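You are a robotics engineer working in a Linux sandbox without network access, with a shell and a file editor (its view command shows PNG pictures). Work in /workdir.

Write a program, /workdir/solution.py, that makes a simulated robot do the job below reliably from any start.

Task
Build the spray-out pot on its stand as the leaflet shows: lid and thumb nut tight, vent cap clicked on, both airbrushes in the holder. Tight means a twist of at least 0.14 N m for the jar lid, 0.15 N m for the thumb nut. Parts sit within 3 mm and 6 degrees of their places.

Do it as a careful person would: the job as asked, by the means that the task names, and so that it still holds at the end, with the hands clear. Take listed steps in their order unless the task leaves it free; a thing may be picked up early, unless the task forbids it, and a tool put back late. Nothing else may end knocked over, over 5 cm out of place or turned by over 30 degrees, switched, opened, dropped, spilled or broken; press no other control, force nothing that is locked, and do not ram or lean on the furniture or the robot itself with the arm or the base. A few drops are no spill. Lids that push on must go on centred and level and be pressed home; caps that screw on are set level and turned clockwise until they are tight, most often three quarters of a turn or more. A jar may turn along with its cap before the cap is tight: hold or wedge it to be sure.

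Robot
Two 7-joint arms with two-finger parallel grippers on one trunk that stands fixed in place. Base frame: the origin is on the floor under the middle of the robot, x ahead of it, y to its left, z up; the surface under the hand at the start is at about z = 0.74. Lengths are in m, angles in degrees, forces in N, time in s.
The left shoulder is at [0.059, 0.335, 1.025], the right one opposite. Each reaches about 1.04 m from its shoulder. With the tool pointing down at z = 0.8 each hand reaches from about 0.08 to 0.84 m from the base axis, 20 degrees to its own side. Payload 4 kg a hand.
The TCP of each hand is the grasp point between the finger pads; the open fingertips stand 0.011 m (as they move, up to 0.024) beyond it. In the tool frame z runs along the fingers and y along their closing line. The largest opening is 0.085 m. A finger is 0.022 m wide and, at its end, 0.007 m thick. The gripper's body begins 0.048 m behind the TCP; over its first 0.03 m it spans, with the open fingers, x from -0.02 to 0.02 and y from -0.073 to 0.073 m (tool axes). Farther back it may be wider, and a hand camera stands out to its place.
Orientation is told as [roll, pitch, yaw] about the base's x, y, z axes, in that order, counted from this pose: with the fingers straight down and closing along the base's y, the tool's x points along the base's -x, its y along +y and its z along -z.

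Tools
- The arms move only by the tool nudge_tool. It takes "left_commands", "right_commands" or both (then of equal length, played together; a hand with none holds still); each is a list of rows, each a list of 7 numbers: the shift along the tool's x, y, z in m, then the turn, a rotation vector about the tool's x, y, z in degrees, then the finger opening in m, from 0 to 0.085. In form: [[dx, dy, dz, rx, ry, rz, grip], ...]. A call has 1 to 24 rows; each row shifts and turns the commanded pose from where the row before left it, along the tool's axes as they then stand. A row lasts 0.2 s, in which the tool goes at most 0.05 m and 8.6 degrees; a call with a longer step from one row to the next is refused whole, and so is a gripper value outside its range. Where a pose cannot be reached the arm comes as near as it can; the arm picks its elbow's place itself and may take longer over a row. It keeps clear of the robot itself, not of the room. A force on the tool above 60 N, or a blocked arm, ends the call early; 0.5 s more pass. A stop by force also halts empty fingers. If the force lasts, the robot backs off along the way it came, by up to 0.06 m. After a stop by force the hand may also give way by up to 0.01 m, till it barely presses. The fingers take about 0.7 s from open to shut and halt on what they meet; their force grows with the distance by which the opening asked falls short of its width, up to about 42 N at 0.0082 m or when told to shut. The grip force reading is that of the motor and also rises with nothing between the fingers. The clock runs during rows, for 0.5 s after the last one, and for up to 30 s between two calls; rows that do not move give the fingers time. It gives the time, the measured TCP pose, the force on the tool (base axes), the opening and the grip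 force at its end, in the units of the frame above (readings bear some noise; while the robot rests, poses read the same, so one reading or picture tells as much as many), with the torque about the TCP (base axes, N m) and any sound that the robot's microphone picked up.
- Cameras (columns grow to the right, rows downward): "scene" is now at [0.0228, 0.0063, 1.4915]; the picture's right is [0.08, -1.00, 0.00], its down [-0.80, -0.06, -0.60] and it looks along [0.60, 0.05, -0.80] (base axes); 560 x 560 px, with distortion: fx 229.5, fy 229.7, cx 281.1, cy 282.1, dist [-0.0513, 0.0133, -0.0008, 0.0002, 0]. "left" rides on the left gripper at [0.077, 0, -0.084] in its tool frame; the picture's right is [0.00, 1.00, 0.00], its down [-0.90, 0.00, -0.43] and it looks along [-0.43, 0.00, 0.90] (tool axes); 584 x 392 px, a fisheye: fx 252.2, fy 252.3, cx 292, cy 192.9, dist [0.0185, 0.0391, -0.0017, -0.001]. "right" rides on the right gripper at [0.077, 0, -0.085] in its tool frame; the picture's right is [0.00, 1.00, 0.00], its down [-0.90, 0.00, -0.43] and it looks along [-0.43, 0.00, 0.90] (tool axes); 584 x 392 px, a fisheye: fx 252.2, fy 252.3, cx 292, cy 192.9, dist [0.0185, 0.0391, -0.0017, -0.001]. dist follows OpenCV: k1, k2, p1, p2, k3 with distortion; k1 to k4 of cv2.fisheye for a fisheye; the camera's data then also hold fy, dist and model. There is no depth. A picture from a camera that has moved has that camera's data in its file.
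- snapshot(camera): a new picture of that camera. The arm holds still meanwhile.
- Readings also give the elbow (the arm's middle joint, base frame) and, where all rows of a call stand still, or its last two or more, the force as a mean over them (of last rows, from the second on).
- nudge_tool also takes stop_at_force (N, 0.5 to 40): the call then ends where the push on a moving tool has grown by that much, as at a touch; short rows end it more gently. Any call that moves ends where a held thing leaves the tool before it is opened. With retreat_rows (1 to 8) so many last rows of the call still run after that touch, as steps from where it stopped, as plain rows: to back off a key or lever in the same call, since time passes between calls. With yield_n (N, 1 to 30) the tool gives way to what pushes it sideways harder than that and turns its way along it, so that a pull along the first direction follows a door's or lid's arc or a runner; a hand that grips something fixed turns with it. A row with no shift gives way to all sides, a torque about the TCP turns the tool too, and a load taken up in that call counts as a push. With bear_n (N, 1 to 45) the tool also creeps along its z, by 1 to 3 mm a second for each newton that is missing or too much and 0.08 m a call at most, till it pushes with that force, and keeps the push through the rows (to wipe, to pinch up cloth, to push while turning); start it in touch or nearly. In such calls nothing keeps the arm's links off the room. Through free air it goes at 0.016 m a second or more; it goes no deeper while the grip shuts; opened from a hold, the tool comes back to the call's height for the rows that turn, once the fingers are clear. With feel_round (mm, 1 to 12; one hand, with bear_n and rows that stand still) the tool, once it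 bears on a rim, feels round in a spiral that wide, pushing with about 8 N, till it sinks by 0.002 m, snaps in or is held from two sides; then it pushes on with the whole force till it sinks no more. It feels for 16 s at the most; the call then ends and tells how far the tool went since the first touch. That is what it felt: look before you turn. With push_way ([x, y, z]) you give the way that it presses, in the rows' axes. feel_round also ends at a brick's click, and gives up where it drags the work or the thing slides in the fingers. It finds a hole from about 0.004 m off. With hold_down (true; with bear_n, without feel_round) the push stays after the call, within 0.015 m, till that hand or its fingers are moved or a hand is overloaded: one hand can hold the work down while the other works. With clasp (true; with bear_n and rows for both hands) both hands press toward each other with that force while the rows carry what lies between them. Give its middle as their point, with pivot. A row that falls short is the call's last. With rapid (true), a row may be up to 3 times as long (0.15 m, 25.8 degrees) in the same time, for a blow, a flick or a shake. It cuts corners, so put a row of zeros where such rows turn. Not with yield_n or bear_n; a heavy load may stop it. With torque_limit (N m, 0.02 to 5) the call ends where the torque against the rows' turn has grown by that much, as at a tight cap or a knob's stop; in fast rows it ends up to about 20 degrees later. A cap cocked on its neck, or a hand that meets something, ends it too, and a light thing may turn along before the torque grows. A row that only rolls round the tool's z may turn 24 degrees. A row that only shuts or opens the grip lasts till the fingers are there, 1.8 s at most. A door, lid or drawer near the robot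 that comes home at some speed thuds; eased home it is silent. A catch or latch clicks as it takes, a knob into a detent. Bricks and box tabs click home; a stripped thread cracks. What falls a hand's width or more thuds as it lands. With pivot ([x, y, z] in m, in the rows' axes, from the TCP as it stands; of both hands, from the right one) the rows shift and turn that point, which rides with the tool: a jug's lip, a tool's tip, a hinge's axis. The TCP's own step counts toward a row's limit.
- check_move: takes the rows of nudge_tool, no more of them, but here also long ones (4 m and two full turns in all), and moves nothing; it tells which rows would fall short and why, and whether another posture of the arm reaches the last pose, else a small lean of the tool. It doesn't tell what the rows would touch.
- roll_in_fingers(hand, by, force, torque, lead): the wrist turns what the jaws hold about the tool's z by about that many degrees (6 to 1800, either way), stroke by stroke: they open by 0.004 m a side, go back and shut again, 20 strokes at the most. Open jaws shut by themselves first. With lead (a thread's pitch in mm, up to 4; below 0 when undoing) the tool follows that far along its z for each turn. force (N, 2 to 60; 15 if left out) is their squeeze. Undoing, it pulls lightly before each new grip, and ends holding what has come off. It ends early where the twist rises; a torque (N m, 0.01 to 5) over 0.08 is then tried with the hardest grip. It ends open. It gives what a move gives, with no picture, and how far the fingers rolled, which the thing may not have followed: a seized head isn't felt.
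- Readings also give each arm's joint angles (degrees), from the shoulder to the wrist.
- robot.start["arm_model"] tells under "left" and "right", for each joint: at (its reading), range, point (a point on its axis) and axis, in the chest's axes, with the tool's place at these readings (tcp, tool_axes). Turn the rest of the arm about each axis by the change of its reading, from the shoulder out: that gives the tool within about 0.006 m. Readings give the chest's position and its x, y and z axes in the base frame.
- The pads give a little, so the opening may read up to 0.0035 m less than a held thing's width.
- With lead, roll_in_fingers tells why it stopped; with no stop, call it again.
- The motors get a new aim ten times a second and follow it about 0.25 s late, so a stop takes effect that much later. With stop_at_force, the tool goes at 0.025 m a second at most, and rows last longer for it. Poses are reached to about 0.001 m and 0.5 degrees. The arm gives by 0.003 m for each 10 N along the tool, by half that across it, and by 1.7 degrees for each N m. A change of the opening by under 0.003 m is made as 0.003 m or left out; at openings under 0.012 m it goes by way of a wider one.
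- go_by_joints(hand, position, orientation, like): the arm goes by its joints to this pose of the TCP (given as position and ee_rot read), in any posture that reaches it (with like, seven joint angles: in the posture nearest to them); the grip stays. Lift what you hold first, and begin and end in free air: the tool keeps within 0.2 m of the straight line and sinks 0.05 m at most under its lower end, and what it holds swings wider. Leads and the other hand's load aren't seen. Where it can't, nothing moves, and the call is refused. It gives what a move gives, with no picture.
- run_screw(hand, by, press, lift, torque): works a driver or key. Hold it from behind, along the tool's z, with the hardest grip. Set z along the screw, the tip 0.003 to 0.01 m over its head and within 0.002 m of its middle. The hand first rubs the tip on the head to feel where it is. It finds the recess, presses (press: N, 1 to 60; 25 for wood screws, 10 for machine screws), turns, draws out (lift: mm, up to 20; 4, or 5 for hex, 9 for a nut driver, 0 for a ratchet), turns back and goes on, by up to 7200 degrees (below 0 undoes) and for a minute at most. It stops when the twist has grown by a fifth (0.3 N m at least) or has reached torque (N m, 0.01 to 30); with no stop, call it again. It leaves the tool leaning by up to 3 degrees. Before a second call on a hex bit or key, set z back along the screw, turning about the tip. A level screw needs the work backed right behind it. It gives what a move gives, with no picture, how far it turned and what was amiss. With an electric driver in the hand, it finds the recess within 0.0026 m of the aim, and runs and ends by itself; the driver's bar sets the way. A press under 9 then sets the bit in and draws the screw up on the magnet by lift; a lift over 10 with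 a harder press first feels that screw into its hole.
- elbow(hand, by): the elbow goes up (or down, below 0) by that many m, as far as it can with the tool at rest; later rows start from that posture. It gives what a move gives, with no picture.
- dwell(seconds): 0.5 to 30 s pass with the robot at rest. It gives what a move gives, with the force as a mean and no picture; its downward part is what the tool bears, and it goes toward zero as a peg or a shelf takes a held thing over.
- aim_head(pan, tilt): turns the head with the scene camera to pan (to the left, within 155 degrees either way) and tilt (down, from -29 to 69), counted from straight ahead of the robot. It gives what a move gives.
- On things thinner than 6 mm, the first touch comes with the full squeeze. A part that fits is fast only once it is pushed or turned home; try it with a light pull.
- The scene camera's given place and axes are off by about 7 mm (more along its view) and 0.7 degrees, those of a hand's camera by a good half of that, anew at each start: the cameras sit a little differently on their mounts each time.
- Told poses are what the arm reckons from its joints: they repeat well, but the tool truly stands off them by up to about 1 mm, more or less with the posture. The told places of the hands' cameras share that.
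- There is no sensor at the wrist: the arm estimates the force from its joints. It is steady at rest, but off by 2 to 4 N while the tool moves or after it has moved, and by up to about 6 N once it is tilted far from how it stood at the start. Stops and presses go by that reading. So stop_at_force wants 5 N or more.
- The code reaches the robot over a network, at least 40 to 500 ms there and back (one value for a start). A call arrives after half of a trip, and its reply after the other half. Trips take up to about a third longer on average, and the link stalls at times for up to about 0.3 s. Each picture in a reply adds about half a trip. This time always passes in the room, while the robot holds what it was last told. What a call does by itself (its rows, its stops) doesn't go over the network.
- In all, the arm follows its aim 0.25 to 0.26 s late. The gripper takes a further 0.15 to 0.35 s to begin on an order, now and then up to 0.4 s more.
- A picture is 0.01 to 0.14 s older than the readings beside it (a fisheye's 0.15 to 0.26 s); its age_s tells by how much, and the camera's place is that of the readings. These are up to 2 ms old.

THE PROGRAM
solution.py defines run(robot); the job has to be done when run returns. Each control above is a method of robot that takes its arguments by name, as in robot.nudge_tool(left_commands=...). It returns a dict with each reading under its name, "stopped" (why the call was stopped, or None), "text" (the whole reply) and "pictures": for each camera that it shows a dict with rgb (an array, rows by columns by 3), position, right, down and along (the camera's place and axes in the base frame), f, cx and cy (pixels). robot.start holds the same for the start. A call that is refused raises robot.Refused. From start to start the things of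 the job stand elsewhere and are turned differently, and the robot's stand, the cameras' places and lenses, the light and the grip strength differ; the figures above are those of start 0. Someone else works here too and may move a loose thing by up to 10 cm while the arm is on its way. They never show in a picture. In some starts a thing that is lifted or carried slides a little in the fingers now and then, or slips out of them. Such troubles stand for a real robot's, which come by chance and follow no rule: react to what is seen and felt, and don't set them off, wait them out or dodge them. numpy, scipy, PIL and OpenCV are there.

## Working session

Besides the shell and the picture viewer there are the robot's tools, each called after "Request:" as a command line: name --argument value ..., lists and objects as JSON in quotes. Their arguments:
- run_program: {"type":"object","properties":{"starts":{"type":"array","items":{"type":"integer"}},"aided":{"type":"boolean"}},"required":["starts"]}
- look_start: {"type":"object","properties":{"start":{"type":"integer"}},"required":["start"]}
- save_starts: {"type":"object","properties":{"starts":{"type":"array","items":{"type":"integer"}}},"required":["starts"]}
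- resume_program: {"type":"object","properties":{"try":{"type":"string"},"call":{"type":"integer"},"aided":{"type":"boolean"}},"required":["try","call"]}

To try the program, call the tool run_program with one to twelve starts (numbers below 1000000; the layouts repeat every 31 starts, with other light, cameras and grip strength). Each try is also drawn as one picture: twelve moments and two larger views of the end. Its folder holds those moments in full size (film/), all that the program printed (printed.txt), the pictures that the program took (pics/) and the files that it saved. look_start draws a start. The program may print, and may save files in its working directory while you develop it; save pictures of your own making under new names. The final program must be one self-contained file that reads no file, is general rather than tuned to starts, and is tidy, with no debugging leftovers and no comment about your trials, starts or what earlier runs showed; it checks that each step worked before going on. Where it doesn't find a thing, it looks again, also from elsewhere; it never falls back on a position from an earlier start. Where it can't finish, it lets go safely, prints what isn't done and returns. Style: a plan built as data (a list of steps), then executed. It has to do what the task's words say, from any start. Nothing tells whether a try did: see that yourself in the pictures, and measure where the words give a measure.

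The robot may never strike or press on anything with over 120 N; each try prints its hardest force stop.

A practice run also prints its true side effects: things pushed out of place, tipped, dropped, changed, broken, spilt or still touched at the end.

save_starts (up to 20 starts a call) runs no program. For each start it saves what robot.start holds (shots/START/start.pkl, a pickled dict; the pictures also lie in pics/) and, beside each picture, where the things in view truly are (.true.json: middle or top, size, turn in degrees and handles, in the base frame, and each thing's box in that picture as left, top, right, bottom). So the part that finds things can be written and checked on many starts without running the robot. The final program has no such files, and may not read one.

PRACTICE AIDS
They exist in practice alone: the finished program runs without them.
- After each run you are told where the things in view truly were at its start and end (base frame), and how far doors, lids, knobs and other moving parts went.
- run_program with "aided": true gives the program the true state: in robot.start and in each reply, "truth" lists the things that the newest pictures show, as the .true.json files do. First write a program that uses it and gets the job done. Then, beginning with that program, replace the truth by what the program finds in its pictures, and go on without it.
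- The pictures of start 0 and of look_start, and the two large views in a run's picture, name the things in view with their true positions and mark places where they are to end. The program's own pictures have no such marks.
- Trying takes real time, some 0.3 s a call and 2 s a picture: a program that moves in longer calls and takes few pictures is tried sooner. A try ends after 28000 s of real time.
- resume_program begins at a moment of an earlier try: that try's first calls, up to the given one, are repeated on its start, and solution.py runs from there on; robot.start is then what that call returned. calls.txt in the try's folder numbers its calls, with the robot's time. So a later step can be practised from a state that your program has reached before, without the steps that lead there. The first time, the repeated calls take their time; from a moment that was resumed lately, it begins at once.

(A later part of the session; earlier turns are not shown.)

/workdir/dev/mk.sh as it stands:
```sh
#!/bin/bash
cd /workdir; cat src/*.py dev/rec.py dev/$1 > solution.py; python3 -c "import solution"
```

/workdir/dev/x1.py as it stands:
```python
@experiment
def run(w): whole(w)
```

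Request:
run_program --starts '[224103,835961,871744,135077,202966,689705,689210,513885,190707,196336,63825,67408]'

```text
start 224103: the program ran to its end; ended at 1032 s after 528 calls; force stops 0; side effects: none; picture: runs/043_start224103/film.png
truly, at the start (base frame, m): jar middle [0.557, 0.333, 0.78], turned 71.0 degrees; splash guard middle [0.745, 0.277, 0.765], turned 66.0 degrees; vent filter middle [0.523, 0.003, 0.754], turned 89.0 degrees; square post middle [0.758, -0.2, 0.8], turned -90.0 degrees; holder bar middle [0.691, -0.161, 0.754], turned -45.0 degrees; red-handled airbrush middle [0.457, 0.025, 0.747], turned 129.0 degrees; red-handled airbrush middle [0.513, -0.245, 0.751], turned 38.0 degrees; jar lid middle [0.527, 0.22, 0.763], turned 88.0 degrees; vent cap middle [0.757, 0.17, 0.756], turned -163.0 degrees; thumb nut middle [0.668, 0.201, 0.753], turned -157.0 degrees; pot stand middle [0.613, 0.05, 0.765], turned -90.0 degrees; pot board middle [0.658, 0.05, 0.751], turned -90.0 degrees; ink middle [0.538, -0.445, 0.777], turned -90.0 degrees; pad box middle [0.573, 0.555, 0.754], turned -2.0 degrees
truly, at the end (base frame, m): jar middle [0.614, 0.112, 0.792], turned 94.0 degrees; square post middle [0.613, -0.008, 0.812], turned -89.0 degrees; holder bar middle [0.613, -0.008, 0.851], turned -90.0 degrees; red-handled airbrush middle [0.619, 0.032, 0.874], turned -89.0 degrees; red-handled airbrush middle [0.619, -0.048, 0.874], turned -91.0 degrees; jar lid middle [0.612, 0.112, 0.833], turned -89.0 degrees; vent cap middle [0.614, 0.112, 0.853], turned 175.0 degrees; thumb nut middle [0.613, -0.008, 0.862], turned -167.0 degrees; thinner middle [0.543, -0.515, 0.777], turned -90.0 degrees; ink middle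 [0.538, -0.445, 0.777], turned -90.0 degrees; fixative middle [0.608, -0.48, 0.777], turned -90.0 degrees; pad box middle [0.573, 0.555, 0.754], turned -2.0 degrees; folded white t-shirt middle [0.403, -0.66, 0.771], turned -89.0 degrees; folded white t-shirt middle [0.413, -0.656, 0.75], turned -91.0 degrees; polish tin middle [0.563, 0.635, 0.753], turned -90.0 degrees; caddy middle [0.593, -0.665, 0.757], turned -90.0 degrees
truly, parts that move: brown carton right wall turns from 90 (shut) to 0 (open) degrees: 2 at the start, 2 to 2 on the way, 2 at the end; brown carton right top flap turns from 90 (shut) to 0 (open) degrees: -0 at the start, -0 to -0 on the way, -0 at the end
The pot is built.

start 835961: the program ran to its end; ended at 1193 s after 568 calls; force stops 0; side effects: none; picture: runs/043_start835961/film.png
truly, at the start (base frame, m): jar middle [0.525, 0.275, 0.778], turned -82.0 degrees; splash guard middle [0.439, 0.051, 0.759], turned -90.0 degrees; vent filter middle [0.606, 0.266, 0.752], turned 160.0 degrees; square post middle [0.708, -0.3, 0.8], turned -90.0 degrees; holder bar middle [0.66, -0.016, 0.754], turned -104.0 degrees; red-handled airbrush middle [0.566, -0.225, 0.78], turned -90.0 degrees; red-handled airbrush middle [0.434, -0.217, 0.749], turned 38.0 degrees; jar lid middle [0.481, 0.175, 0.763], turned 74.0 degrees; vent cap middle [0.732, 0.078, 0.756], turned 18.0 degrees; thumb nut middle [0.725, -0.101, 0.753], turned -171.0 degrees; pot stand middle [0.563, -0.05, 0.765], turned -90.0 degrees; pot board middle [0.608, -0.05, 0.751], turned -90.0 degrees; pad box middle [0.523, 0.455, 0.754], turned -2.0 degrees; polish tin middle [0.513, 0.535, 0.753], turned -90.0 degrees
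truly, at the end (base frame, m): jar middle [0.564, 0.012, 0.792], turned -85.0 degrees; square post middle [0.563, -0.108, 0.812], turned -88.0 degrees; holder bar middle [0.563, -0.108, 0.851], turned -89.0 degrees; red-handled airbrush middle [0.567, -0.068, 0.875], turned -88.0 degrees; red-handled airbrush middle [0.57, -0.148, 0.874], turned -90.0 degrees; jar lid middle [0.562, 0.012, 0.833], turned -90.0 degrees; vent cap middle [0.564, 0.012, 0.853], turned -2.0 degrees; thumb nut middle [0.563, -0.108, 0.862], turned -174.0 degrees; ink middle [0.488, -0.545, 0.777], turned -90.0 degrees; thinner middle [0.493, -0.615, 0.777], turned -90.0 degrees; polish tin middle [0.513, 0.535, 0.753], turned -90.0 degrees; pad box middle [0.523, 0.455, 0.754], turned -2.0 degrees; fixative middle [0.558, -0.58, 0.777], turned -90.0 degrees; lacquer bottle middle [0.548, 0.615, 0.777], turned -90.0 degrees; touch-up bottle middle [0.543, 0.685, 0.777], turned -90.0 degrees; brown carton right wall middle [0.363, 0.675, 0.744], turned to 2.0 degrees (shut 90.0, open 0.0)
truly, parts that move: brown carton right top flap turns from 90 (shut) to 0 (open) degrees: -0 at the start, -0 to -0 on the way, -0 at the end; brown carton right wall turns from 90 (shut) to 0 (open) degrees: 2 at the start, 2 to 2 on the way, 2 at the end
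set the first airbrush into the holder: the first airbrush does not go home
set the first airbrush into the holder: the first airbrush has slid in the fingers
set the first airbrush into the holder: the first airbrush has slid in the fingers
set the first airbrush into the holder: the first airbrush has slid in the fingers
The pot is built.

start 871744: the program ran to its end; ended at 1129 s after 571 calls; force stops 0; side effects: none; picture: runs/043_start871744/film.png
truly, at the start (base frame, m): jar middle [0.712, 0.249, 0.78], turned -82.0 degrees; splash guard middle [0.438, 0.067, 0.759], turned -102.0 degrees; vent filter middle [0.49, 0.026, 0.754], turned 160.0 degrees; square post middle [0.708, -0.25, 0.8], turned -90.0 degrees; holder bar middle [0.665, 0.001, 0.754], turned -62.0 degrees; red-handled airbrush middle [0.566, -0.174, 0.78], turned -90.0 degrees; red-handled airbrush middle [0.447, -0.235, 0.75], turned -17.0 degrees; jar lid middle [0.494, 0.193, 0.763], turned 38.0 degrees; vent cap middle [0.692, 0.156, 0.756], turned 8.0 degrees; thumb nut middle [0.745, -0.043, 0.753], turned -98.0 degrees; pot stand middle [0.563, 0.0, 0.765], turned -90.0 degrees; pot board middle [0.608, 0.0, 0.751], turned -90.0 degrees; pad box middle [0.523, 0.505, 0.754], turned -2.0 degrees; polish tin middle [0.513, 0.585, 0.753], turned -90.0 degrees
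truly, at the end (base frame, m): jar middle [0.564, 0.063, 0.792], turned -59.0 degrees; square post middle [0.563, -0.057, 0.812], turned -89.0 degrees; holder bar middle [0.563, -0.057, 0.851], turned -91.0 degrees; red-handled airbrush middle [0.57, -0.017, 0.874], turned -90.0 degrees; red-handled airbrush middle [0.568, -0.097, 0.874], turned -92.0 degrees; jar lid middle [0.562, 0.063, 0.833], turned -90.0 degrees; vent cap middle [0.564, 0.063, 0.853], turned -17.0 degrees; thumb nut middle [0.563, -0.057, 0.862], turned -62.0 degrees; ink middle [0.488, -0.495, 0.777], turned -90.0 degrees; thinner middle [0.493, -0.565, 0.777], turned -90.0 degrees; fixative middle [0.558, -0.53, 0.777], turned -90.0 degrees; pad box middle [0.523, 0.505, 0.754], turned -2.0 degrees; polish tin middle [0.513, 0.585, 0.753], turned -90.0 degrees; lacquer bottle middle [0.548, 0.665, 0.777], turned -90.0 degrees; folded white t-shirt middle [0.353, -0.71, 0.771], turned -89.0 degrees; folded white t-shirt middle [0.363, -0.706, 0.75], turned -91.0 degrees
truly, parts that move: brown carton right top flap turns from 90 (shut) to 0 (open) degrees: -0 at the start, -0 to -0 on the way, -0 at the end
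set the jar into the stand's ring: the jar is no longer where it was
The pot is built.

start 135077: the program ran to its end; ended at 1516 s after 784 calls; force stops 0; side effects: none; picture: runs/043_start135077/film.png
truly, at the start (base frame, m): jar middle [0.475, 0.319, 0.78], turned -108.0 degrees; splash guard middle [0.594, 0.395, 0.759], turned 139.0 degrees; vent filter middle [0.741, 0.312, 0.754], turned -173.0 degrees; square post middle [0.708, -0.2, 0.8], turned -90.0 degrees; holder bar middle [0.646, -0.037, 0.754], turned -98.0 degrees; red-handled airbrush middle [0.566, -0.124, 0.78], turned -90.0 degrees; red-handled airbrush middle [0.447, -0.077, 0.75], turned -40.0 degrees; jar lid middle [0.509, 0.219, 0.763], turned 24.0 degrees; vent cap middle [0.67, 0.15, 0.756], turned -80.0 degrees; thumb nut middle [0.756, -0.071, 0.751], turned -89.0 degrees; pad box middle [0.523, 0.555, 0.754], turned -2.0 degrees; pot stand middle [0.563, 0.05, 0.765], turned -90.0 degrees; pot board middle [0.608, 0.05, 0.751], turned -90.0 degrees; polish tin middle [0.513, 0.635, 0.753], turned -90.0 degrees; ink middle [0.488, -0.445, 0.777], turned -90.0 degrees
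truly, at the end (base frame, m): jar middle [0.563, 0.112, 0.792], turned -43.0 degrees; square post middle [0.563, -0.008, 0.812], turned -90.0 degrees; holder bar middle [0.563, -0.008, 0.851], turned -91.0 degrees; red-handled airbrush middle [0.568, 0.032, 0.875], turned -90.0 degrees; red-handled airbrush middle [0.568, -0.047, 0.874], turned -91.0 degrees; jar lid middle [0.561, 0.112, 0.833], turned -90.0 degrees; vent cap middle [0.563, 0.112, 0.853], turned -85.0 degrees; thumb nut middle [0.563, -0.008, 0.862], turned 14.0 degrees; thinner middle [0.493, -0.515, 0.777], turned -90.0 degrees; ink middle [0.488, -0.445, 0.777], turned -90.0 degrees; fixative middle [0.558, -0.48, 0.777], turned -90.0 degrees; pad box middle [0.523, 0.555, 0.754], turned -2.0 degrees; polish tin middle [0.513, 0.635, 0.753], turned -90.0 degrees; folded white t-shirt middle [0.353, -0.66, 0.771], turned -89.0 degrees; folded white t-shirt middle [0.363, -0.656, 0.75], turned -91.0 degrees; caddy middle [0.543, -0.665, 0.757], turned -90.0 degrees
truly, parts that move: brown carton right top flap turns from 90 (shut) to 0 (open) degrees: -0 at the start, -0 to -0 on the way, -0 at the end
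turn the lid's port to the front: the stand is no longer where it was
screw the thumb nut tight: the thumb nut does not come tight
set the second airbrush into the holder: the second airbrush does not go home
set the second airbrush into the holder: the second airbrush does not go home
The pot is built.

start 202966: the program ran to its end; ended at 1292 s after 646 calls; force stops 0; side effects: none; picture: runs/043_start202966/film.png
truly, at the start (base frame, m): jar middle [0.714, 0.201, 0.78], turned -120.0 degrees; splash guard middle [0.502, 0.242, 0.759], turned -131.0 degrees; vent filter middle [0.577, 0.07, 0.754], turned -109.0 degrees; square post middle [0.708, -0.35, 0.8], turned -90.0 degrees; holder bar middle [0.709, -0.103, 0.754], turned -118.0 degrees; red-handled airbrush middle [0.464, -0.29, 0.751], turned 23.0 degrees; red-handled airbrush middle [0.53, -0.426, 0.751], turned 123.0 degrees; jar lid middle [0.478, 0.061, 0.763], turned 106.0 degrees; vent cap middle [0.705, 0.005, 0.756], turned -87.0 degrees; thumb nut middle [0.702, 0.058, 0.753], turned -78.0 degrees; pot stand middle [0.563, -0.1, 0.765], turned -90.0 degrees; pot board middle [0.608, -0.1, 0.751], turned -90.0 degrees; pad box middle [0.523, 0.405, 0.754], turned -2.0 degrees
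truly, at the end (base frame, m): jar middle [0.563, -0.036, 0.792], turned 176.0 degrees; square post middle [0.563, -0.157, 0.812], turned -89.0 degrees; holder bar middle [0.563, -0.157, 0.851], turned -90.0 degrees; red-handled airbrush middle [0.567, -0.117, 0.875], turned -89.0 degrees; red-handled airbrush middle [0.568, -0.197, 0.874], turned -92.0 degrees; jar lid middle [0.561, -0.036, 0.833], turned -90.0 degrees; vent cap middle [0.563, -0.036, 0.853], turned -95.0 degrees; thumb nut middle [0.563, -0.157, 0.862], turned -43.0 degrees; ink middle [0.488, -0.595, 0.777], turned -90.0 degrees; lacquer bottle middle [0.548, 0.565, 0.777], turned -90.0 degrees; polish tin middle [0.513, 0.485, 0.753], turned -90.0 degrees; pad box middle [0.523, 0.405, 0.754], turned -2.0 degrees; touch-up bottle middle [0.543, 0.635, 0.777], turned -90.0 degrees; fixative middle [0.558, -0.63, 0.777], turned -90.0 degrees; thinner middle [0.493, -0.665, 0.777], turned -90.0 degrees; brown carton right top flap middle [0.445, 0.625, 0.744], turned to -0.0 degrees (shut 90.0, open 0.0)
truly, parts that move: brown carton right top flap turns from 90 (shut) to 0 (open) degrees: -0 at the start, -0 to -0 on the way, -0 at the end; brown carton back top flap turns from 90 (shut) to 0 (open) degrees: 0 at the start, 0 to 0 on the way, 0 at the end
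screw the thumb nut tight: the thumb nut does not come tight
The pot is built.

start 689705: the program ran to its end; ended at 1119 s after 565 calls; force stops 0; side effects: none; picture: runs/043_start689705/film.png
truly, at the start (base frame, m): jar middle [0.739, 0.316, 0.78], turned 80.0 degrees; splash guard middle [0.545, 0.308, 0.765], turned 154.0 degrees; vent filter middle [0.592, 0.222, 0.754], turned 71.0 degrees; square post middle [0.708, -0.2, 0.8], turned -90.0 degrees; holder bar middle [0.656, 0.068, 0.754], turned 111.0 degrees; red-handled airbrush middle [0.422, -0.084, 0.747], turned 126.0 degrees; red-handled airbrush middle [0.508, -0.247, 0.753], turned 63.0 degrees; jar lid middle [0.496, 0.227, 0.763], turned -89.0 degrees; vent cap middle [0.736, -0.051, 0.756], turned -70.0 degrees; thumb nut middle [0.637, -0.069, 0.753], turned -179.0 degrees; pot stand middle [0.563, 0.05, 0.765], turned -90.0 degrees; pot board middle [0.608, 0.05, 0.751], turned -90.0 degrees; ink middle [0.488, -0.445, 0.777], turned -90.0 degrees; fixative middle [0.558, -0.48, 0.777], turned -90.0 degrees; pad box middle [0.523, 0.555, 0.754], turned -2.0 degrees; thinner middle [0.493, -0.515, 0.777], turned -90.0 degrees
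truly, at the end (base frame, m): jar middle [0.563, 0.112, 0.792], turned -78.0 degrees; square post middle [0.562, -0.007, 0.812], turned -89.0 degrees; holder bar middle [0.561, -0.007, 0.851], turned 90.0 degrees; red-handled airbrush middle [0.566, -0.047, 0.875], turned -91.0 degrees; red-handled airbrush middle [0.565, 0.033, 0.875], turned -90.0 degrees; jar lid middle [0.56, 0.112, 0.833], turned -89.0 degrees; vent cap middle [0.563, 0.112, 0.853], turned -78.0 degrees; thumb nut middle [0.561, -0.007, 0.862], turned 165.0 degrees; thinner middle [0.493, -0.515, 0.777], turned -90.0 degrees; ink middle [0.488, -0.445, 0.777], turned -90.0 degrees; fixative middle [0.558, -0.48, 0.777], turned -90.0 degrees; pad box middle [0.523, 0.555, 0.754], turned -2.0 degrees; polish tin middle [0.513, 0.635, 0.753], turned -90.0 degrees; folded white t-shirt middle [0.353, -0.66, 0.771], turned -89.0 degrees; folded white t-shirt middle [0.363, -0.656, 0.75], turned -91.0 degrees; caddy middle [0.543, -0.665, 0.757], turned -90.0 degrees
The pot is built.

start 689210: the program ran to its end; ended at 1177 s after 571 calls; force stops 0; side effects: none; picture: runs/043_start689210/film.png
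truly, at the start (base frame, m): jar middle [0.734, 0.321, 0.78], turned -126.0 degrees; splash guard middle [0.587, 0.396, 0.759], turned -179.0 degrees; vent filter middle [0.631, 0.302, 0.754], turned -73.0 degrees; square post middle [0.708, -0.2, 0.8], turned -90.0 degrees; holder bar middle [0.716, -0.125, 0.754], turned -14.0 degrees; red-handled airbrush middle [0.54, -0.24, 0.753], turned 52.0 degrees; red-handled airbrush middle [0.448, -0.061, 0.75], turned -37.0 degrees; jar lid middle [0.572, 0.227, 0.763], turned 165.0 degrees; vent cap middle [0.709, 0.181, 0.756], turned 59.0 degrees; thumb nut middle [0.654, -0.018, 0.753], turned -8.0 degrees; pot stand middle [0.563, 0.05, 0.765], turned -90.0 degrees; pot board middle [0.608, 0.05, 0.751], turned -90.0 degrees; pad box middle [0.523, 0.555, 0.754], turned -2.0 degrees; ink middle [0.488, -0.445, 0.777], turned -90.0 degrees; polish tin middle [0.513, 0.635, 0.753], turned -90.0 degrees
truly, at the end (base frame, m): jar middle [0.564, 0.112, 0.792], turned 151.0 degrees; square post middle [0.563, -0.008, 0.812], turned -89.0 degrees; holder bar middle [0.563, -0.008, 0.851], turned 89.0 degrees; red-handled airbrush middle [0.567, -0.048, 0.875], turned -92.0 degrees; red-handled airbrush middle [0.569, 0.032, 0.874], turned -88.0 degrees; jar lid middle [0.562, 0.111, 0.833], turned -88.0 degrees; vent cap middle [0.564, 0.112, 0.853], turned 47.0 degrees; thumb nut middle [0.563, -0.008, 0.862], turned -27.0 degrees; thinner middle [0.493, -0.515, 0.777], turned -90.0 degrees; ink middle [0.488, -0.445, 0.777], turned -90.0 degrees; fixative middle [0.558, -0.48, 0.777], turned -90.0 degrees; pad box middle [0.523, 0.555, 0.754], turned -2.0 degrees; polish tin middle [0.513, 0.635, 0.753],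 turned -90.0 degrees; folded white t-shirt middle [0.353, -0.66, 0.771], turned -89.0 degrees; folded white t-shirt middle [0.363, -0.656, 0.75], turned -91.0 degrees; caddy middle [0.543, -0.665, 0.757], turned -90.0 degrees
The pot is built.

start 513885: the program ran to its end; ended at 1045 s after 494 calls; force stops 0; side effects: none; picture: runs/043_start513885/film.png
truly, at the start (base frame, m): jar middle [0.774, 0.27, 0.78], turned -34.0 degrees; splash guard middle [0.645, 0.294, 0.765], turned -19.0 degrees; vent filter middle [0.519, 0.1, 0.754], turned 51.0 degrees; square post middle [0.758, -0.25, 0.8], turned -90.0 degrees; holder bar middle [0.696, 0.099, 0.754], turned -105.0 degrees; red-handled airbrush middle [0.616, -0.175, 0.78], turned -90.0 degrees; red-handled airbrush middle [0.616, -0.245, 0.78], turned -90.0 degrees; jar lid middle [0.559, 0.188, 0.763], turned -167.0 degrees; vent cap middle [0.792, -0.001, 0.756], turned 17.0 degrees; thumb nut middle [0.775, 0.102, 0.753], turned 73.0 degrees; pot stand middle [0.613, 0.0, 0.765], turned -90.0 degrees; pot board middle [0.658, 0.0, 0.751], turned -90.0 degrees; ink middle [0.538, -0.495, 0.777], turned -90.0 degrees; fixative middle [0.608, -0.53, 0.777], turned -90.0 degrees; thinner middle [0.543, -0.565, 0.777], turned -90.0 degrees
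truly, at the end (base frame, m): jar middle [0.614, 0.062, 0.792], turned -158.0 degrees; square post middle [0.612, -0.058, 0.812], turned -90.0 degrees; holder bar middle [0.611, -0.058, 0.851], turned -92.0 degrees; red-handled airbrush middle [0.618, -0.018, 0.874], turned -89.0 degrees; red-handled airbrush middle [0.614, -0.098, 0.875], turned -91.0 degrees; jar lid middle [0.612, 0.062, 0.833], turned -90.0 degrees; vent cap middle [0.614, 0.062, 0.853], turned -69.0 degrees; thumb nut middle [0.611, -0.058, 0.862], turned -20.0 degrees; ink middle [0.538, -0.495, 0.777], turned -90.0 degrees; thinner middle [0.543, -0.565, 0.777], turned -90.0 degrees; fixative middle [0.608, -0.53, 0.777], turned -90.0 degrees; pad box middle [0.573, 0.505, 0.754], turned -2.0 degrees; polish tin middle [0.563, 0.585, 0.753], turned -90.0 degrees; folded white t-shirt middle [0.403, -0.71, 0.771], turned -89.0 degrees; lacquer bottle middle [0.598, 0.665, 0.777], turned -90.0 degrees; folded white t-shirt middle [0.413, -0.706, 0.75], turned -91.0 degrees
truly, parts that move: brown carton right wall turns from 90 (shut) to 0 (open) degrees: 2 at the start, 2 to 2 on the way, 2 at the end; brown carton right top flap turns from 90 (shut) to 0 (open) degrees: -0 at the start, -0 to -0 on the way, -0 at the end
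The pot is built.

start 190707: the program ran to its end; ended at 1048 s after 532 calls; force stops 0; side effects: none; picture: runs/043_start190707/film.png
truly, at the start (base frame, m): jar middle [0.732, 0.286, 0.78], turned -162.0 degrees; splash guard middle [0.514, 0.205, 0.765], turned 106.0 degrees; vent filter middle [0.482, 0.043, 0.754], turned 44.0 degrees; square post middle [0.708, -0.2, 0.8], turned -90.0 degrees; holder bar middle [0.726, 0.18, 0.754], turned 108.0 degrees; red-handled airbrush middle [0.592, -0.279, 0.751], turned -90.0 degrees; red-handled airbrush middle [0.566, -0.194, 0.78], turned -90.0 degrees; jar lid middle [0.522, 0.295, 0.763], turned 171.0 degrees; vent cap middle [0.617, 0.227, 0.756], turned -144.0 degrees; thumb nut middle [0.697, -0.001, 0.753], turned 110.0 degrees; pad box middle [0.523, 0.555, 0.754], turned -2.0 degrees; pot stand middle [0.563, 0.05, 0.765], turned -90.0 degrees; pot board middle [0.608, 0.05, 0.751], turned -90.0 degrees; polish tin middle [0.513, 0.635, 0.753], turned -90.0 degrees; ink middle [0.488, -0.445, 0.777], turned -90.0 degrees
truly, at the end (base frame, m): jar middle [0.563, 0.113, 0.792], turned 132.0 degrees; square post middle [0.563, -0.007, 0.812], turned -89.0 degrees; holder bar middle [0.563, -0.007, 0.851], turned 89.0 degrees; red-handled airbrush middle [0.568, -0.047, 0.874], turned -90.0 degrees; red-handled airbrush middle [0.569, 0.033, 0.874], turned -90.0 degrees; jar lid middle [0.561, 0.113, 0.833], turned -89.0 degrees; vent cap middle [0.563, 0.113, 0.853], turned -154.0 degrees; thumb nut middle [0.563, -0.007, 0.862], turned 95.0 degrees; thinner middle [0.493, -0.515, 0.777], turned -90.0 degrees; ink middle [0.488, -0.445, 0.777], turned -90.0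 degrees; fixative middle [0.558, -0.48, 0.777], turned -90.0 degrees; pad box middle [0.523, 0.555, 0.754], turned -2.0 degrees; polish tin middle [0.513, 0.635, 0.753], turned -90.0 degrees; folded white t-shirt middle [0.353, -0.66, 0.771], turned -89.0 degrees; folded white t-shirt middle [0.363, -0.656, 0.75], turned -91.0 degrees; caddy middle [0.543, -0.665, 0.757], turned -90.0 degrees
The pot is built.

start 196336: the program ran to its end; ended at 1203 s after 554 calls; force stops 0; side effects: none; picture: runs/043_start196336/film.png
truly, at the start (base frame, m): jar middle [0.722, 0.242, 0.78], turned 7.0 degrees; splash guard middle [0.544, 0.119, 0.765], turned -41.0 degrees; vent filter middle [0.512, 0.012, 0.752], turned 38.0 degrees; square post middle [0.758, -0.3, 0.8], turned -90.0 degrees; holder bar middle [0.705, -0.153, 0.754], turned -94.0 degrees; red-handled airbrush middle [0.556, -0.386, 0.75], turned 55.0 degrees; red-handled airbrush middle [0.491, -0.177, 0.749], turned 48.0 degrees; jar lid middle [0.514, 0.23, 0.763], turned 70.0 degrees; vent cap middle [0.678, 0.128, 0.756], turned 56.0 degrees; thumb nut middle [0.732, -0.253, 0.753], turned -72.0 degrees; pot stand middle [0.613, -0.05, 0.765], turned -90.0 degrees; pot board middle [0.658, -0.05, 0.751], turned -90.0 degrees; pad box middle [0.573, 0.455, 0.754], turned -2.0 degrees; ink middle [0.538, -0.545, 0.777], turned -90.0 degrees; polish tin middle [0.563, 0.535, 0.753], turned -90.0 degrees
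truly, at the end (base frame, m): jar middle [0.613, 0.012, 0.792], turned 108.0 degrees; square post middle [0.613, -0.108, 0.812], turned -89.0 degrees; holder bar middle [0.612, -0.108, 0.851], turned -89.0 degrees; red-handled airbrush middle [0.617, -0.148, 0.875], turned -91.0 degrees; red-handled airbrush middle [0.618, -0.068, 0.874], turned -88.0 degrees; jar lid middle [0.611, 0.012, 0.833], turned -87.0 degrees; vent cap middle [0.613, 0.012, 0.853], turned 54.0 degrees; thumb nut middle [0.612, -0.108, 0.862], turned -67.0 degrees; ink middle [0.538, -0.545, 0.777], turned -90.0 degrees; thinner middle [0.543, -0.615, 0.777], turned -90.0 degrees; polish tin middle [0.563, 0.535, 0.753], turned -90.0 degrees; pad box middle [0.573, 0.455, 0.754], turned -2.0 degrees; fixative middle [0.608, -0.58, 0.777], turned -90.0 degrees; lacquer bottle middle [0.598, 0.615, 0.777], turned -90.0 degrees; brown carton right wall middle [0.413, 0.675, 0.744], turned to 2.0 degrees (shut 90.0, open 0.0); touch-up bottle middle [0.593, 0.685, 0.777], turned -90.0 degrees
truly, parts that move: brown carton right wall turns from 90 (shut) to 0 (open) degrees: 2 at the start, 2 to 2 on the way, 2 at the end; brown carton right top flap turns from 90 (shut) to 0 (open) degrees: -0 at the start, -0 to -0 on the way, -0 at the end
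The pot is built.

start 63825: the program ran to its end; ended at 1200 s after 595 calls; force stops 0; side effects: none; picture: runs/043_start63825/film.png
truly, at the start (base frame, m): jar middle [0.548, 0.261, 0.78], turned 1.0 degrees; splash guard middle [0.441, 0.072, 0.759], turned -60.0 degrees; vent filter middle [0.631, 0.319, 0.751], turned -28.0 degrees; square post middle [0.708, -0.25, 0.8], turned -90.0 degrees; holder bar middle [0.684, -0.129, 0.754], turned 36.0 degrees; red-handled airbrush middle [0.453, -0.196, 0.75], turned -77.0 degrees; red-handled airbrush middle [0.568, -0.317, 0.751], turned 59.0 degrees; jar lid middle [0.501, 0.173, 0.763], turned -23.0 degrees; vent cap middle [0.682, 0.179, 0.756], turned -176.0 degrees; thumb nut middle [0.71, 0.121, 0.753], turned 157.0 degrees; pot stand middle [0.563, 0.0, 0.765], turned -90.0 degrees; pot board middle [0.608, 0.0, 0.751], turned -90.0 degrees; ink middle [0.488, -0.495, 0.777], turned -90.0 degrees
truly, at the end (base frame, m): jar middle [0.562, 0.062, 0.792], turned 90.0 degrees; square post middle [0.562, -0.057, 0.812], turned -89.0 degrees; holder bar middle [0.562, -0.057, 0.851], turned 90.0 degrees; red-handled airbrush middle [0.567, -0.017, 0.875], turned -90.0 degrees; red-handled airbrush middle [0.569, -0.097, 0.874], turned -91.0 degrees; jar lid middle [0.56, 0.062, 0.833], turned -91.0 degrees; vent cap middle [0.562, 0.062, 0.853], turned 137.0 degrees; thumb nut middle [0.562, -0.057, 0.862], turned 140.0 degrees; ink middle [0.488, -0.495, 0.777], turned -90.0 degrees; thinner middle [0.493, -0.565, 0.777], turned -90.0 degrees; fixative middle [0.558, -0.53, 0.777], turned -90.0 degrees; pad box middle [0.523, 0.505, 0.754], turned -2.0 degrees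; polish tin middle [0.513, 0.585, 0.753], turned -90.0 degrees; lacquer bottle middle [0.548, 0.665, 0.777], turned -90.0 degrees; folded white t-shirt middle [0.353, -0.71, 0.771], turned -89.0 degrees; folded white t-shirt middle [0.363, -0.706, 0.75], turned -91.0 degrees
truly, parts that move: brown carton right top flap turns from 90 (shut) to 0 (open) degrees: -0 at the start, -0 to -0 on the way, -0 at the end; brown carton right wall turns from 90 (shut) to 0 (open) degrees: 2 at the start, 2 to 2 on the way, 2 at the end
The pot is built.

start 67408: the program ran to its end; ended at 1041 s after 491 calls; force stops 0; side effects: none; picture: runs/043_start67408/film.png
truly, at the start (base frame, m): jar middle [0.706, 0.242, 0.78], turned 112.0 degrees; splash guard middle [0.429, 0.155, 0.759], turned -95.0 degrees; vent filter middle [0.681, 0.181, 0.754], turned 16.0 degrees; square post middle [0.708, -0.3, 0.8], turned -90.0 degrees; holder bar middle [0.665, -0.007, 0.754], turned -67.0 degrees; red-handled airbrush middle [0.566, -0.225, 0.78], turned -90.0 degrees; red-handled airbrush middle [0.566, -0.295, 0.78], turned -90.0 degrees; jar lid middle [0.569, 0.122, 0.763], turned -101.0 degrees; vent cap middle [0.692, 0.124, 0.756], turned 170.0 degrees; thumb nut middle [0.726, -0.262, 0.753], turned 171.0 degrees; pad box middle [0.523, 0.455, 0.754], turned -2.0 degrees; pot stand middle [0.563, -0.05, 0.765], turned -90.0 degrees; polish tin middle [0.513, 0.535, 0.753], turned -90.0 degrees; pot board middle [0.608, -0.05, 0.751], turned -90.0 degrees; lacquer bottle middle [0.548, 0.615, 0.777], turned -90.0 degrees
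truly, at the end (base frame, m): jar middle [0.563, 0.012, 0.792], turned -59.0 degrees; square post middle [0.563, -0.108, 0.812], turned -90.0 degrees; holder bar middle [0.563, -0.108, 0.851], turned -90.0 degrees; red-handled airbrush middle [0.569, -0.148, 0.874], turned -91.0 degrees; red-handled airbrush middle [0.568, -0.068, 0.875], turned -89.0 degrees; jar lid middle [0.561, 0.012, 0.833], turned -89.0 degrees; vent cap middle [0.563, 0.012, 0.853], turned 144.0 degrees; thumb nut middle [0.563, -0.108, 0.862], turned -170.0 degrees; ink middle [0.488, -0.545, 0.777], turned -90.0 degrees; thinner middle [0.493, -0.615, 0.777], turned -90.0 degrees; polish tin middle [0.513, 0.535, 0.753], turned -90.0 degrees; pad box middle [0.523, 0.455, 0.754], turned -2.0 degrees; fixative middle [0.558, -0.58, 0.777], turned -90.0 degrees; lacquer bottle middle [0.548, 0.615, 0.777], turned -90.0 degrees; touch-up bottle middle [0.543, 0.685, 0.777], turned -90.0 degrees; brown carton right top flap middle [0.445, 0.675, 0.744], turned to -0.0 degrees (shut 90.0, open 0.0)
truly, parts that move: brown carton right top flap turns from 90 (shut) to 0 (open) degrees: -0 at the start, -0 to -0 on the way, -0 at the end; brown carton right wall turns from 90 (shut) to 0 (open) degrees: 2 at the start, 2 to 2 on the way, 2 at the end
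hang the splash guard into the jar: the right arm was stopped: it fell short
The pot is built.
```

```bash
cd /workdir && ls runs/043_start135077 && for s in 135077 202966; do echo == $s; grep -n roll_in runs/043_start$s/calls.txt | cut -c1-200 | tail -22; done; head -5 runs/043_start135077/calls.txt; ls runs/043_start135077/pics | wc -l; cat src/e_arm.py | sed -n '/def roll/,/^$/p'
```

```text
calls.txt
film
film.png
pics
printed.txt
solution.py
== 135077
151:151 269.4 s roll_in_fingers
158:158 287.1 s roll_in_fingers
166:166 307.2 s roll_in_fingers
173:173 330.2 s roll_in_fingers
180:180 348.6 s roll_in_fingers
187:187 367.1 s roll_in_fingers
261:261 490.6 s roll_in_fingers
268:268 508.5 s roll_in_fingers
470:470 880.4 s roll_in_fingers
478:478 956.5 s roll_in_fingers
485:485 998.5 s roll_in_fingers
492:492 1009.6 s roll_in_fingers
499:499 1028.4 s roll_in_fingers
506:506 1039.7 s roll_in_fingers
513:513 1050.6 s roll_in_fingers
520:520 1069.6 s roll_in_fingers
539:539 1105.0 s roll_in_fingers
546:546 1116.2 s roll_in_fingers
553:553 1133.9 s roll_in_fingers
== 202966
160:160 295.6 s roll_in_fingers
167:167 312.8 s roll_in_fingers
174:174 332.2 s roll_in_fingers
182:182 356.4 s roll_in_fingers
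189:189 375.3 s roll_in_fingers
196:196 393.4 s roll_in_fingers
213:213 417.4 s roll_in_fingers
378:378 731.3 s roll_in_fingers
386:386 808.2 s roll_in_fingers
395:395 853.7 s roll_in_fingers
403:403 868.9 s roll_in_fingers
411:411 881.2 s roll_in_fingers
419:419 893.6 s roll_in_fingers
427:427 914.3 s roll_in_fingers
435:435 927.4 s roll_in_fingers
455:455 964.5 s roll_in_fingers
463:463 978.3 s roll_in_fingers
471:471 997.9 s roll_in_fingers
1 4.0 s go_by_joints
2 6.6 s go_by_joints
3 8.7 s nudge_tool
4 9.8 s dwell
5 9.9 s snapshot
318
    def roll(self, by, torque, pitch):
        """Turn what is between the fingers. Tells how far they rolled, and whether the twist rose to the torque."""
        lead = {"lead": pitch} if pitch else {}
        reply = self.robot.roll_in_fingers(hand=self.name, by=by, force=40, torque=round(torque, 3), **lead)
        stopped = self.note(reply) or ""
        self.believe(self.pose)
        self.asked = min(self.opening, FULL_OPENING)
        return math.copysign(reply.get("fingers rolled", 0), by), "torque asked" in stopped
```

```bash
cd /workdir && cat dev/rec.py; cat dev/yaw.py; cat dev/rs.py
```

```text
# ======================= DEV WRAPPER =======================
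import pickle, time as _time, traceback, base64, zlib
np.set_printoptions(precision=4,suppress=True,linewidth=200)
TN={'post':'square post','lid':'jar lid','filter':'vent filter','first airbrush':'red-handled airbrush','second airbrush':'red-handled airbrush','stand':'pot stand'}
STD=('time','left_','right_','chest','head pan')
LOG=[]
def log(*a): LOG.append(' '.join(str(x) for x in a))
class Rec:
    def __init__(s,robot,n0=0): s.r=robot; s.start=robot.start; s.Refused=robot.Refused; s.calls=[('start',{},s.pack(robot.start))]; s.truth=[]; s.n=n0; s.t=0
    def pack(s,r):
        r=dict(r)
        if r.get('pictures'): r['pictures']={c:{**p,'rgb':cv2.imencode('.png',np.asarray(p['rgb']),[cv2.IMWRITE_PNG_COMPRESSION,1])[1].tobytes()} for c,p in r['pictures'].items()}
        return r
    def __getattr__(s,name):
        def call(**kw):
            s.n+=1
            try: r=getattr(s.r,name)(**kw)
            except s.Refused as e:
                s.calls.append((name,kw,str(e))); log(f'  #{s.n}',name,'REFUSED',e); raise
            s.calls.append((name,kw,s.pack(r)))
            if name=='snapshot': s.truth=r.get('truth',[]); log(f'  #{s.n} snap',kw['camera']); return r
            s.t=r.get('time',s.t)
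            extra=' | '.join(l for l in r['text'].split('\n') if not l.startswith(STD) and 'joints allow' not in l).replace("; the commanded pose now lies on the row's line, as far along as the tool got",'').replace('the force on the tool changed by as much as was asked','TOUCH').replace('; the commanded pose is now the measured one','')
            h=kw.get('hand') or ('left' if 'left_commands' in kw else 'right' if 'right_commands' in kw else None)
            if h and 'time' in r:
                rows=kw.get(h+'_commands',[]); o={k:v for k,v in kw.items() if 'commands' not in k and k not in('hand','push_way','like','position','orientation')}
                log(f"  #{s.n} t{r['time']} {name[:5]} {h[0]} n{len(rows)}",o or '',r[h+'_position'],r[h+'_ee_rot'],'F',r[h+'_wrist_force'],'T',r[h+'_torque'],'op',r[h+'_opening'],r[h+'_grip_force'],extra)
            elif extra.strip(): log(f'  #{s.n}',name,extra)
            return r
        return call
def truth_of(rec,th):
    c=[t for t in rec.truth if t['name']==TN.get(th.name,th.name)]
    if not c or th.pose is None: return ''
    t=min(c,key=lambda t:norm(t['centre']-th.centre)); return f"err {np.round((th.centre-t['centre'])*1000,1)} true tilt {t['tilt']} yaw {t['yaw']}"
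def describe(th): return 'none' if th.pose is None else f"{np.round(th.pose[:3,3]*1000,1)} tilt {angle(th.pose[:3,2],Z):.1f} yaw {heading(th.pose[:3,0]):.1f}"
def after(cls,name,fn):
    old=getattr(cls,name)
    def new(self,*a,**k):
        t=_time.process_time(); r=old(self,*a,**k); fn(self,r,_time.process_time()-t,*a,**k); return r
    setattr(cls,name,new)
REC=None
def instrument():
    old=Bench.trial
    def trial(b,*a): r=old(b,*a); TR.append(r[0]); return r
    Bench.trial=trial; TR=[]
    def fnd(b,r,t,p,v,*a,**k): log('FIND',p.name,r,describe(p),[round(x,2) for x in sorted(TR)[::-1][:3]],truth_of(REC,p),f'{t:.1f}s'); TR.clear()
    after(Bench,'find',fnd)
    after(Bench,'shows',lambda b,r,t,p,v: log('SHOWS',[f.name for f in traceback.extract_stack() if f.name in('pick','insert','check','straddle','twist','search')][-1:],p.name,r,[round(agreement(p,[x],b.things(p)),2) for x in v[:3]],describe(p),truth_of(REC,p)))
    after(Worker,'choose',lambda w,m,t,p,*a,**k: log('CHOOSE',p.name,m and f"{m.arm.name} cost {m.cost:.1f} open {m.opening:.3f} take-tilt {angle((p.pose@m.grasp.tool)[:3,2],-Z):.0f} give-tilt {angle((m.target@m.grasp.tool)[:3,2],-Z):.0f} tool {np.round(m.grasp.tool[:3,3]*1000,1)} postures {np.round(m.arm.posture(p.pose@m.grasp.tool),3)} {np.round(m.arm.posture(m.target@m.grasp.tool),3)}",f'{t:.1f}s'))
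    oldt=Bench.track
    def track(b,p,*a):
        q=p.at(p.pose); t=_time.process_time(); r=oldt(b,p,*a); d=(p.centre-q.centre)*1000; e=rotvec(p.pose[:3,:3]@q.pose[:3,:3].T)
        CASES[-1].update(believed=q.pose,priors=a[1:])
        log('   JUMP' if norm(d)>2 or norm(e)>3 else '   moved',p.name,np.round(d,1),np.round(e,1),f'{_time.process_time()-t:.1f}s'); return r
    Bench.track=track
    after(Fitter,'check',lambda w,r,t,arm,seat: log('CHECK',seat.part,w.bench.parts[seat.part].support is not None,np.round((w.bench.parts[seat.part].pose-w.target(seat))[:3,3]*1000,1)))
    after(Fitter,'twist',lambda w,r,t,arm,seat,*a: log('TWIST',seat.part,r,'proud',round(w.proud(seat),1)))
    after(Fitter,'insert',lambda w,r,t,arm,seat,*a: log('INSERTED',seat.part,'proud',round(w.proud(seat),1)))
_print=print
def print(*a):
    if LOG[-40:].count("PRINT "+" ".join(map(str,a)))==0: _print(*a)
    log("PRINT",*a)
def state(w):
    b=w.bench; al=[b.board,b.stand,b.leaflet,b.clutter,*b.parts.values()]
    return dict(poses={t.name:t.pose for t in al},doubt={p.name:p.doubtful for p in b.parts.values()},sup={p.name:p.support and p.support.name for p in b.parts.values()},arms=[dict(mount=a.mount,gain=a.gain,aim=a.aim,asked=a.asked,hold=a.hold,width=a.width,load=a.load and a.load.name) for a in w.arms])
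def restore(w,s):
    b=w.bench; al={t.name:t for t in [b.board,b.stand,b.leaflet,b.clutter,*b.parts.values()]}
    for n,p in s['poses'].items(): al[n].pose=p
    for n,p in s['sup'].items(): al[n].support=al.get(p)
    for n in s['sup']: al[n].doubtful=s.get('doubt',{}).get(n,False)
    for a,d in zip(w.arms,s['arms']): a.__dict__.update(d); a.load=al.get(d['load'])
CASES=[]
def record_cases():
    old=View.__init__
    def init(v,*a,**k): old(v,*a,**k); v.n=len(REC.calls)-1
    View.__init__=init
    def case(kind):
        def f(b,r,t,p,views,*a,**k):
            CASES.append(dict(kind=kind,where=[f.name for f in traceback.extract_stack()][-4:-2],part=p.name,ok=r,truth=REC.truth,n=REC.n,poses={t.name:t.pose for t in b.things()},
              views=[dict(n=v.n,arm=v.arm.name,mount=v.arm.mount,slip=v.slip,gain=v.gain,opening=v.opening,others=[(o.pose,round(abs(o.shape.pieces[0].corners[:,1]).min()*2000)) for o in v.others]) for v in views]))
        return f
    after(Bench,'shows',case('shows')); after(Bench,'find',case('find'))
RESUME=None; CK={}
def experiment(body):
    def run(robot):
        global REC
        REC=Rec(robot,RESUME[1] if RESUME else 0); instrument(); record_cases(); w=Fitter(REC)
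        if RESUME: restore(w,RESUME[2])
        try: body(w); CK['end']=(REC.n,state(w))
        except Exception: log(traceback.format_exc()); print(traceback.format_exc()[-600:])
        finally:
            open('log.txt','w').write('\n'.join(LOG)+'\n')
            for n,o in (('calls',REC.calls),('cases',CASES),('ck',CK)): pickle.dump(o,open(n+'.pkl','wb'))
    return run
def mark(w,n): CK[n]=(REC.n,state(w)); log('=====',n,REC.n,'t',REC.t)
def true(w,arm,*names):
    for t in REC.snapshot(camera=arm.name)['truth']:
        if t['name'] in names: log('   TRUE',t['name'],t['centre'],t.get('yaw'),t.get('tilt'))
def whole(w,stop=None):
    k0=int(RESUME[0]) if RESUME else 0; ok=True
    for k,step in enumerate(PLAN[:stop]):
        if k<k0: continue
        mark(w,str(k)); log('STEP',step.words)
        if not w.carry_out(step): print('FAILED',step.words); ok=False; break
    mark(w,'99')
    for step in LET_GO:
        if not w.carry_out(step): print('FAILED',step.words)
    T=REC.snapshot(camera='scene').get('truth',[])
    for t in T: log('END',t['name'],t['centre'],t.get('yaw'),t.get('tilt'))
    print('done' if ok else 'NOT DONE')

def wrap(d,p=360.): return (d+p/2)%p-p/2
import pickle,glob,math,sys
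for f in sorted(glob.glob(f'/workdir/runs/{sys.argv[1]}_*/cases.pkl')):
    out=[]
    for c in pickle.load(open(f,'rb')):
        P=c['poses'].get('holder bar')
        if P is not None and P[2,3]>.83 and 'priors' in c and 'airbrush' in c['part']: out.append(f"{c['part'][0]}{(math.degrees(math.atan2(P[1,0],P[0,0]))+90)%180-90:.1f}")
    print(f.split('/')[-2][9:],*out)
# usage: rs.py run checkpoint script  -> solution.py with embedded state
import sys,pickle,base64,zlib,glob
n,st=pickle.load(open(f'/workdir/runs/{sys.argv[1]}/ck.pkl','rb'))[sys.argv[2]]
src=''.join(open(f).read() for f in sorted(glob.glob('/workdir/src/*.py')))+open('/workdir/dev/rec.py').read()
src+=f"\nRESUME=({sys.argv[2]!r},{n},pickle.loads(zlib.decompress(base64.b64decode({base64.b64encode(zlib.compress(pickle.dumps(st)))!r}))))\n"+open('/workdir/dev/'+sys.argv[3]).read()
open('/workdir/solution.py','w').write(src); compile(src,'s','exec'); print('call',n)
```

```bash
cd /workdir && cp solution.py dev/solution_043.py && sed -i 's/Bench\.trial/Bench.weigh/g' dev/*.py && bash dev/mk.sh x1.py && grep -c weigh dev/rec.py
```

```text
2
```

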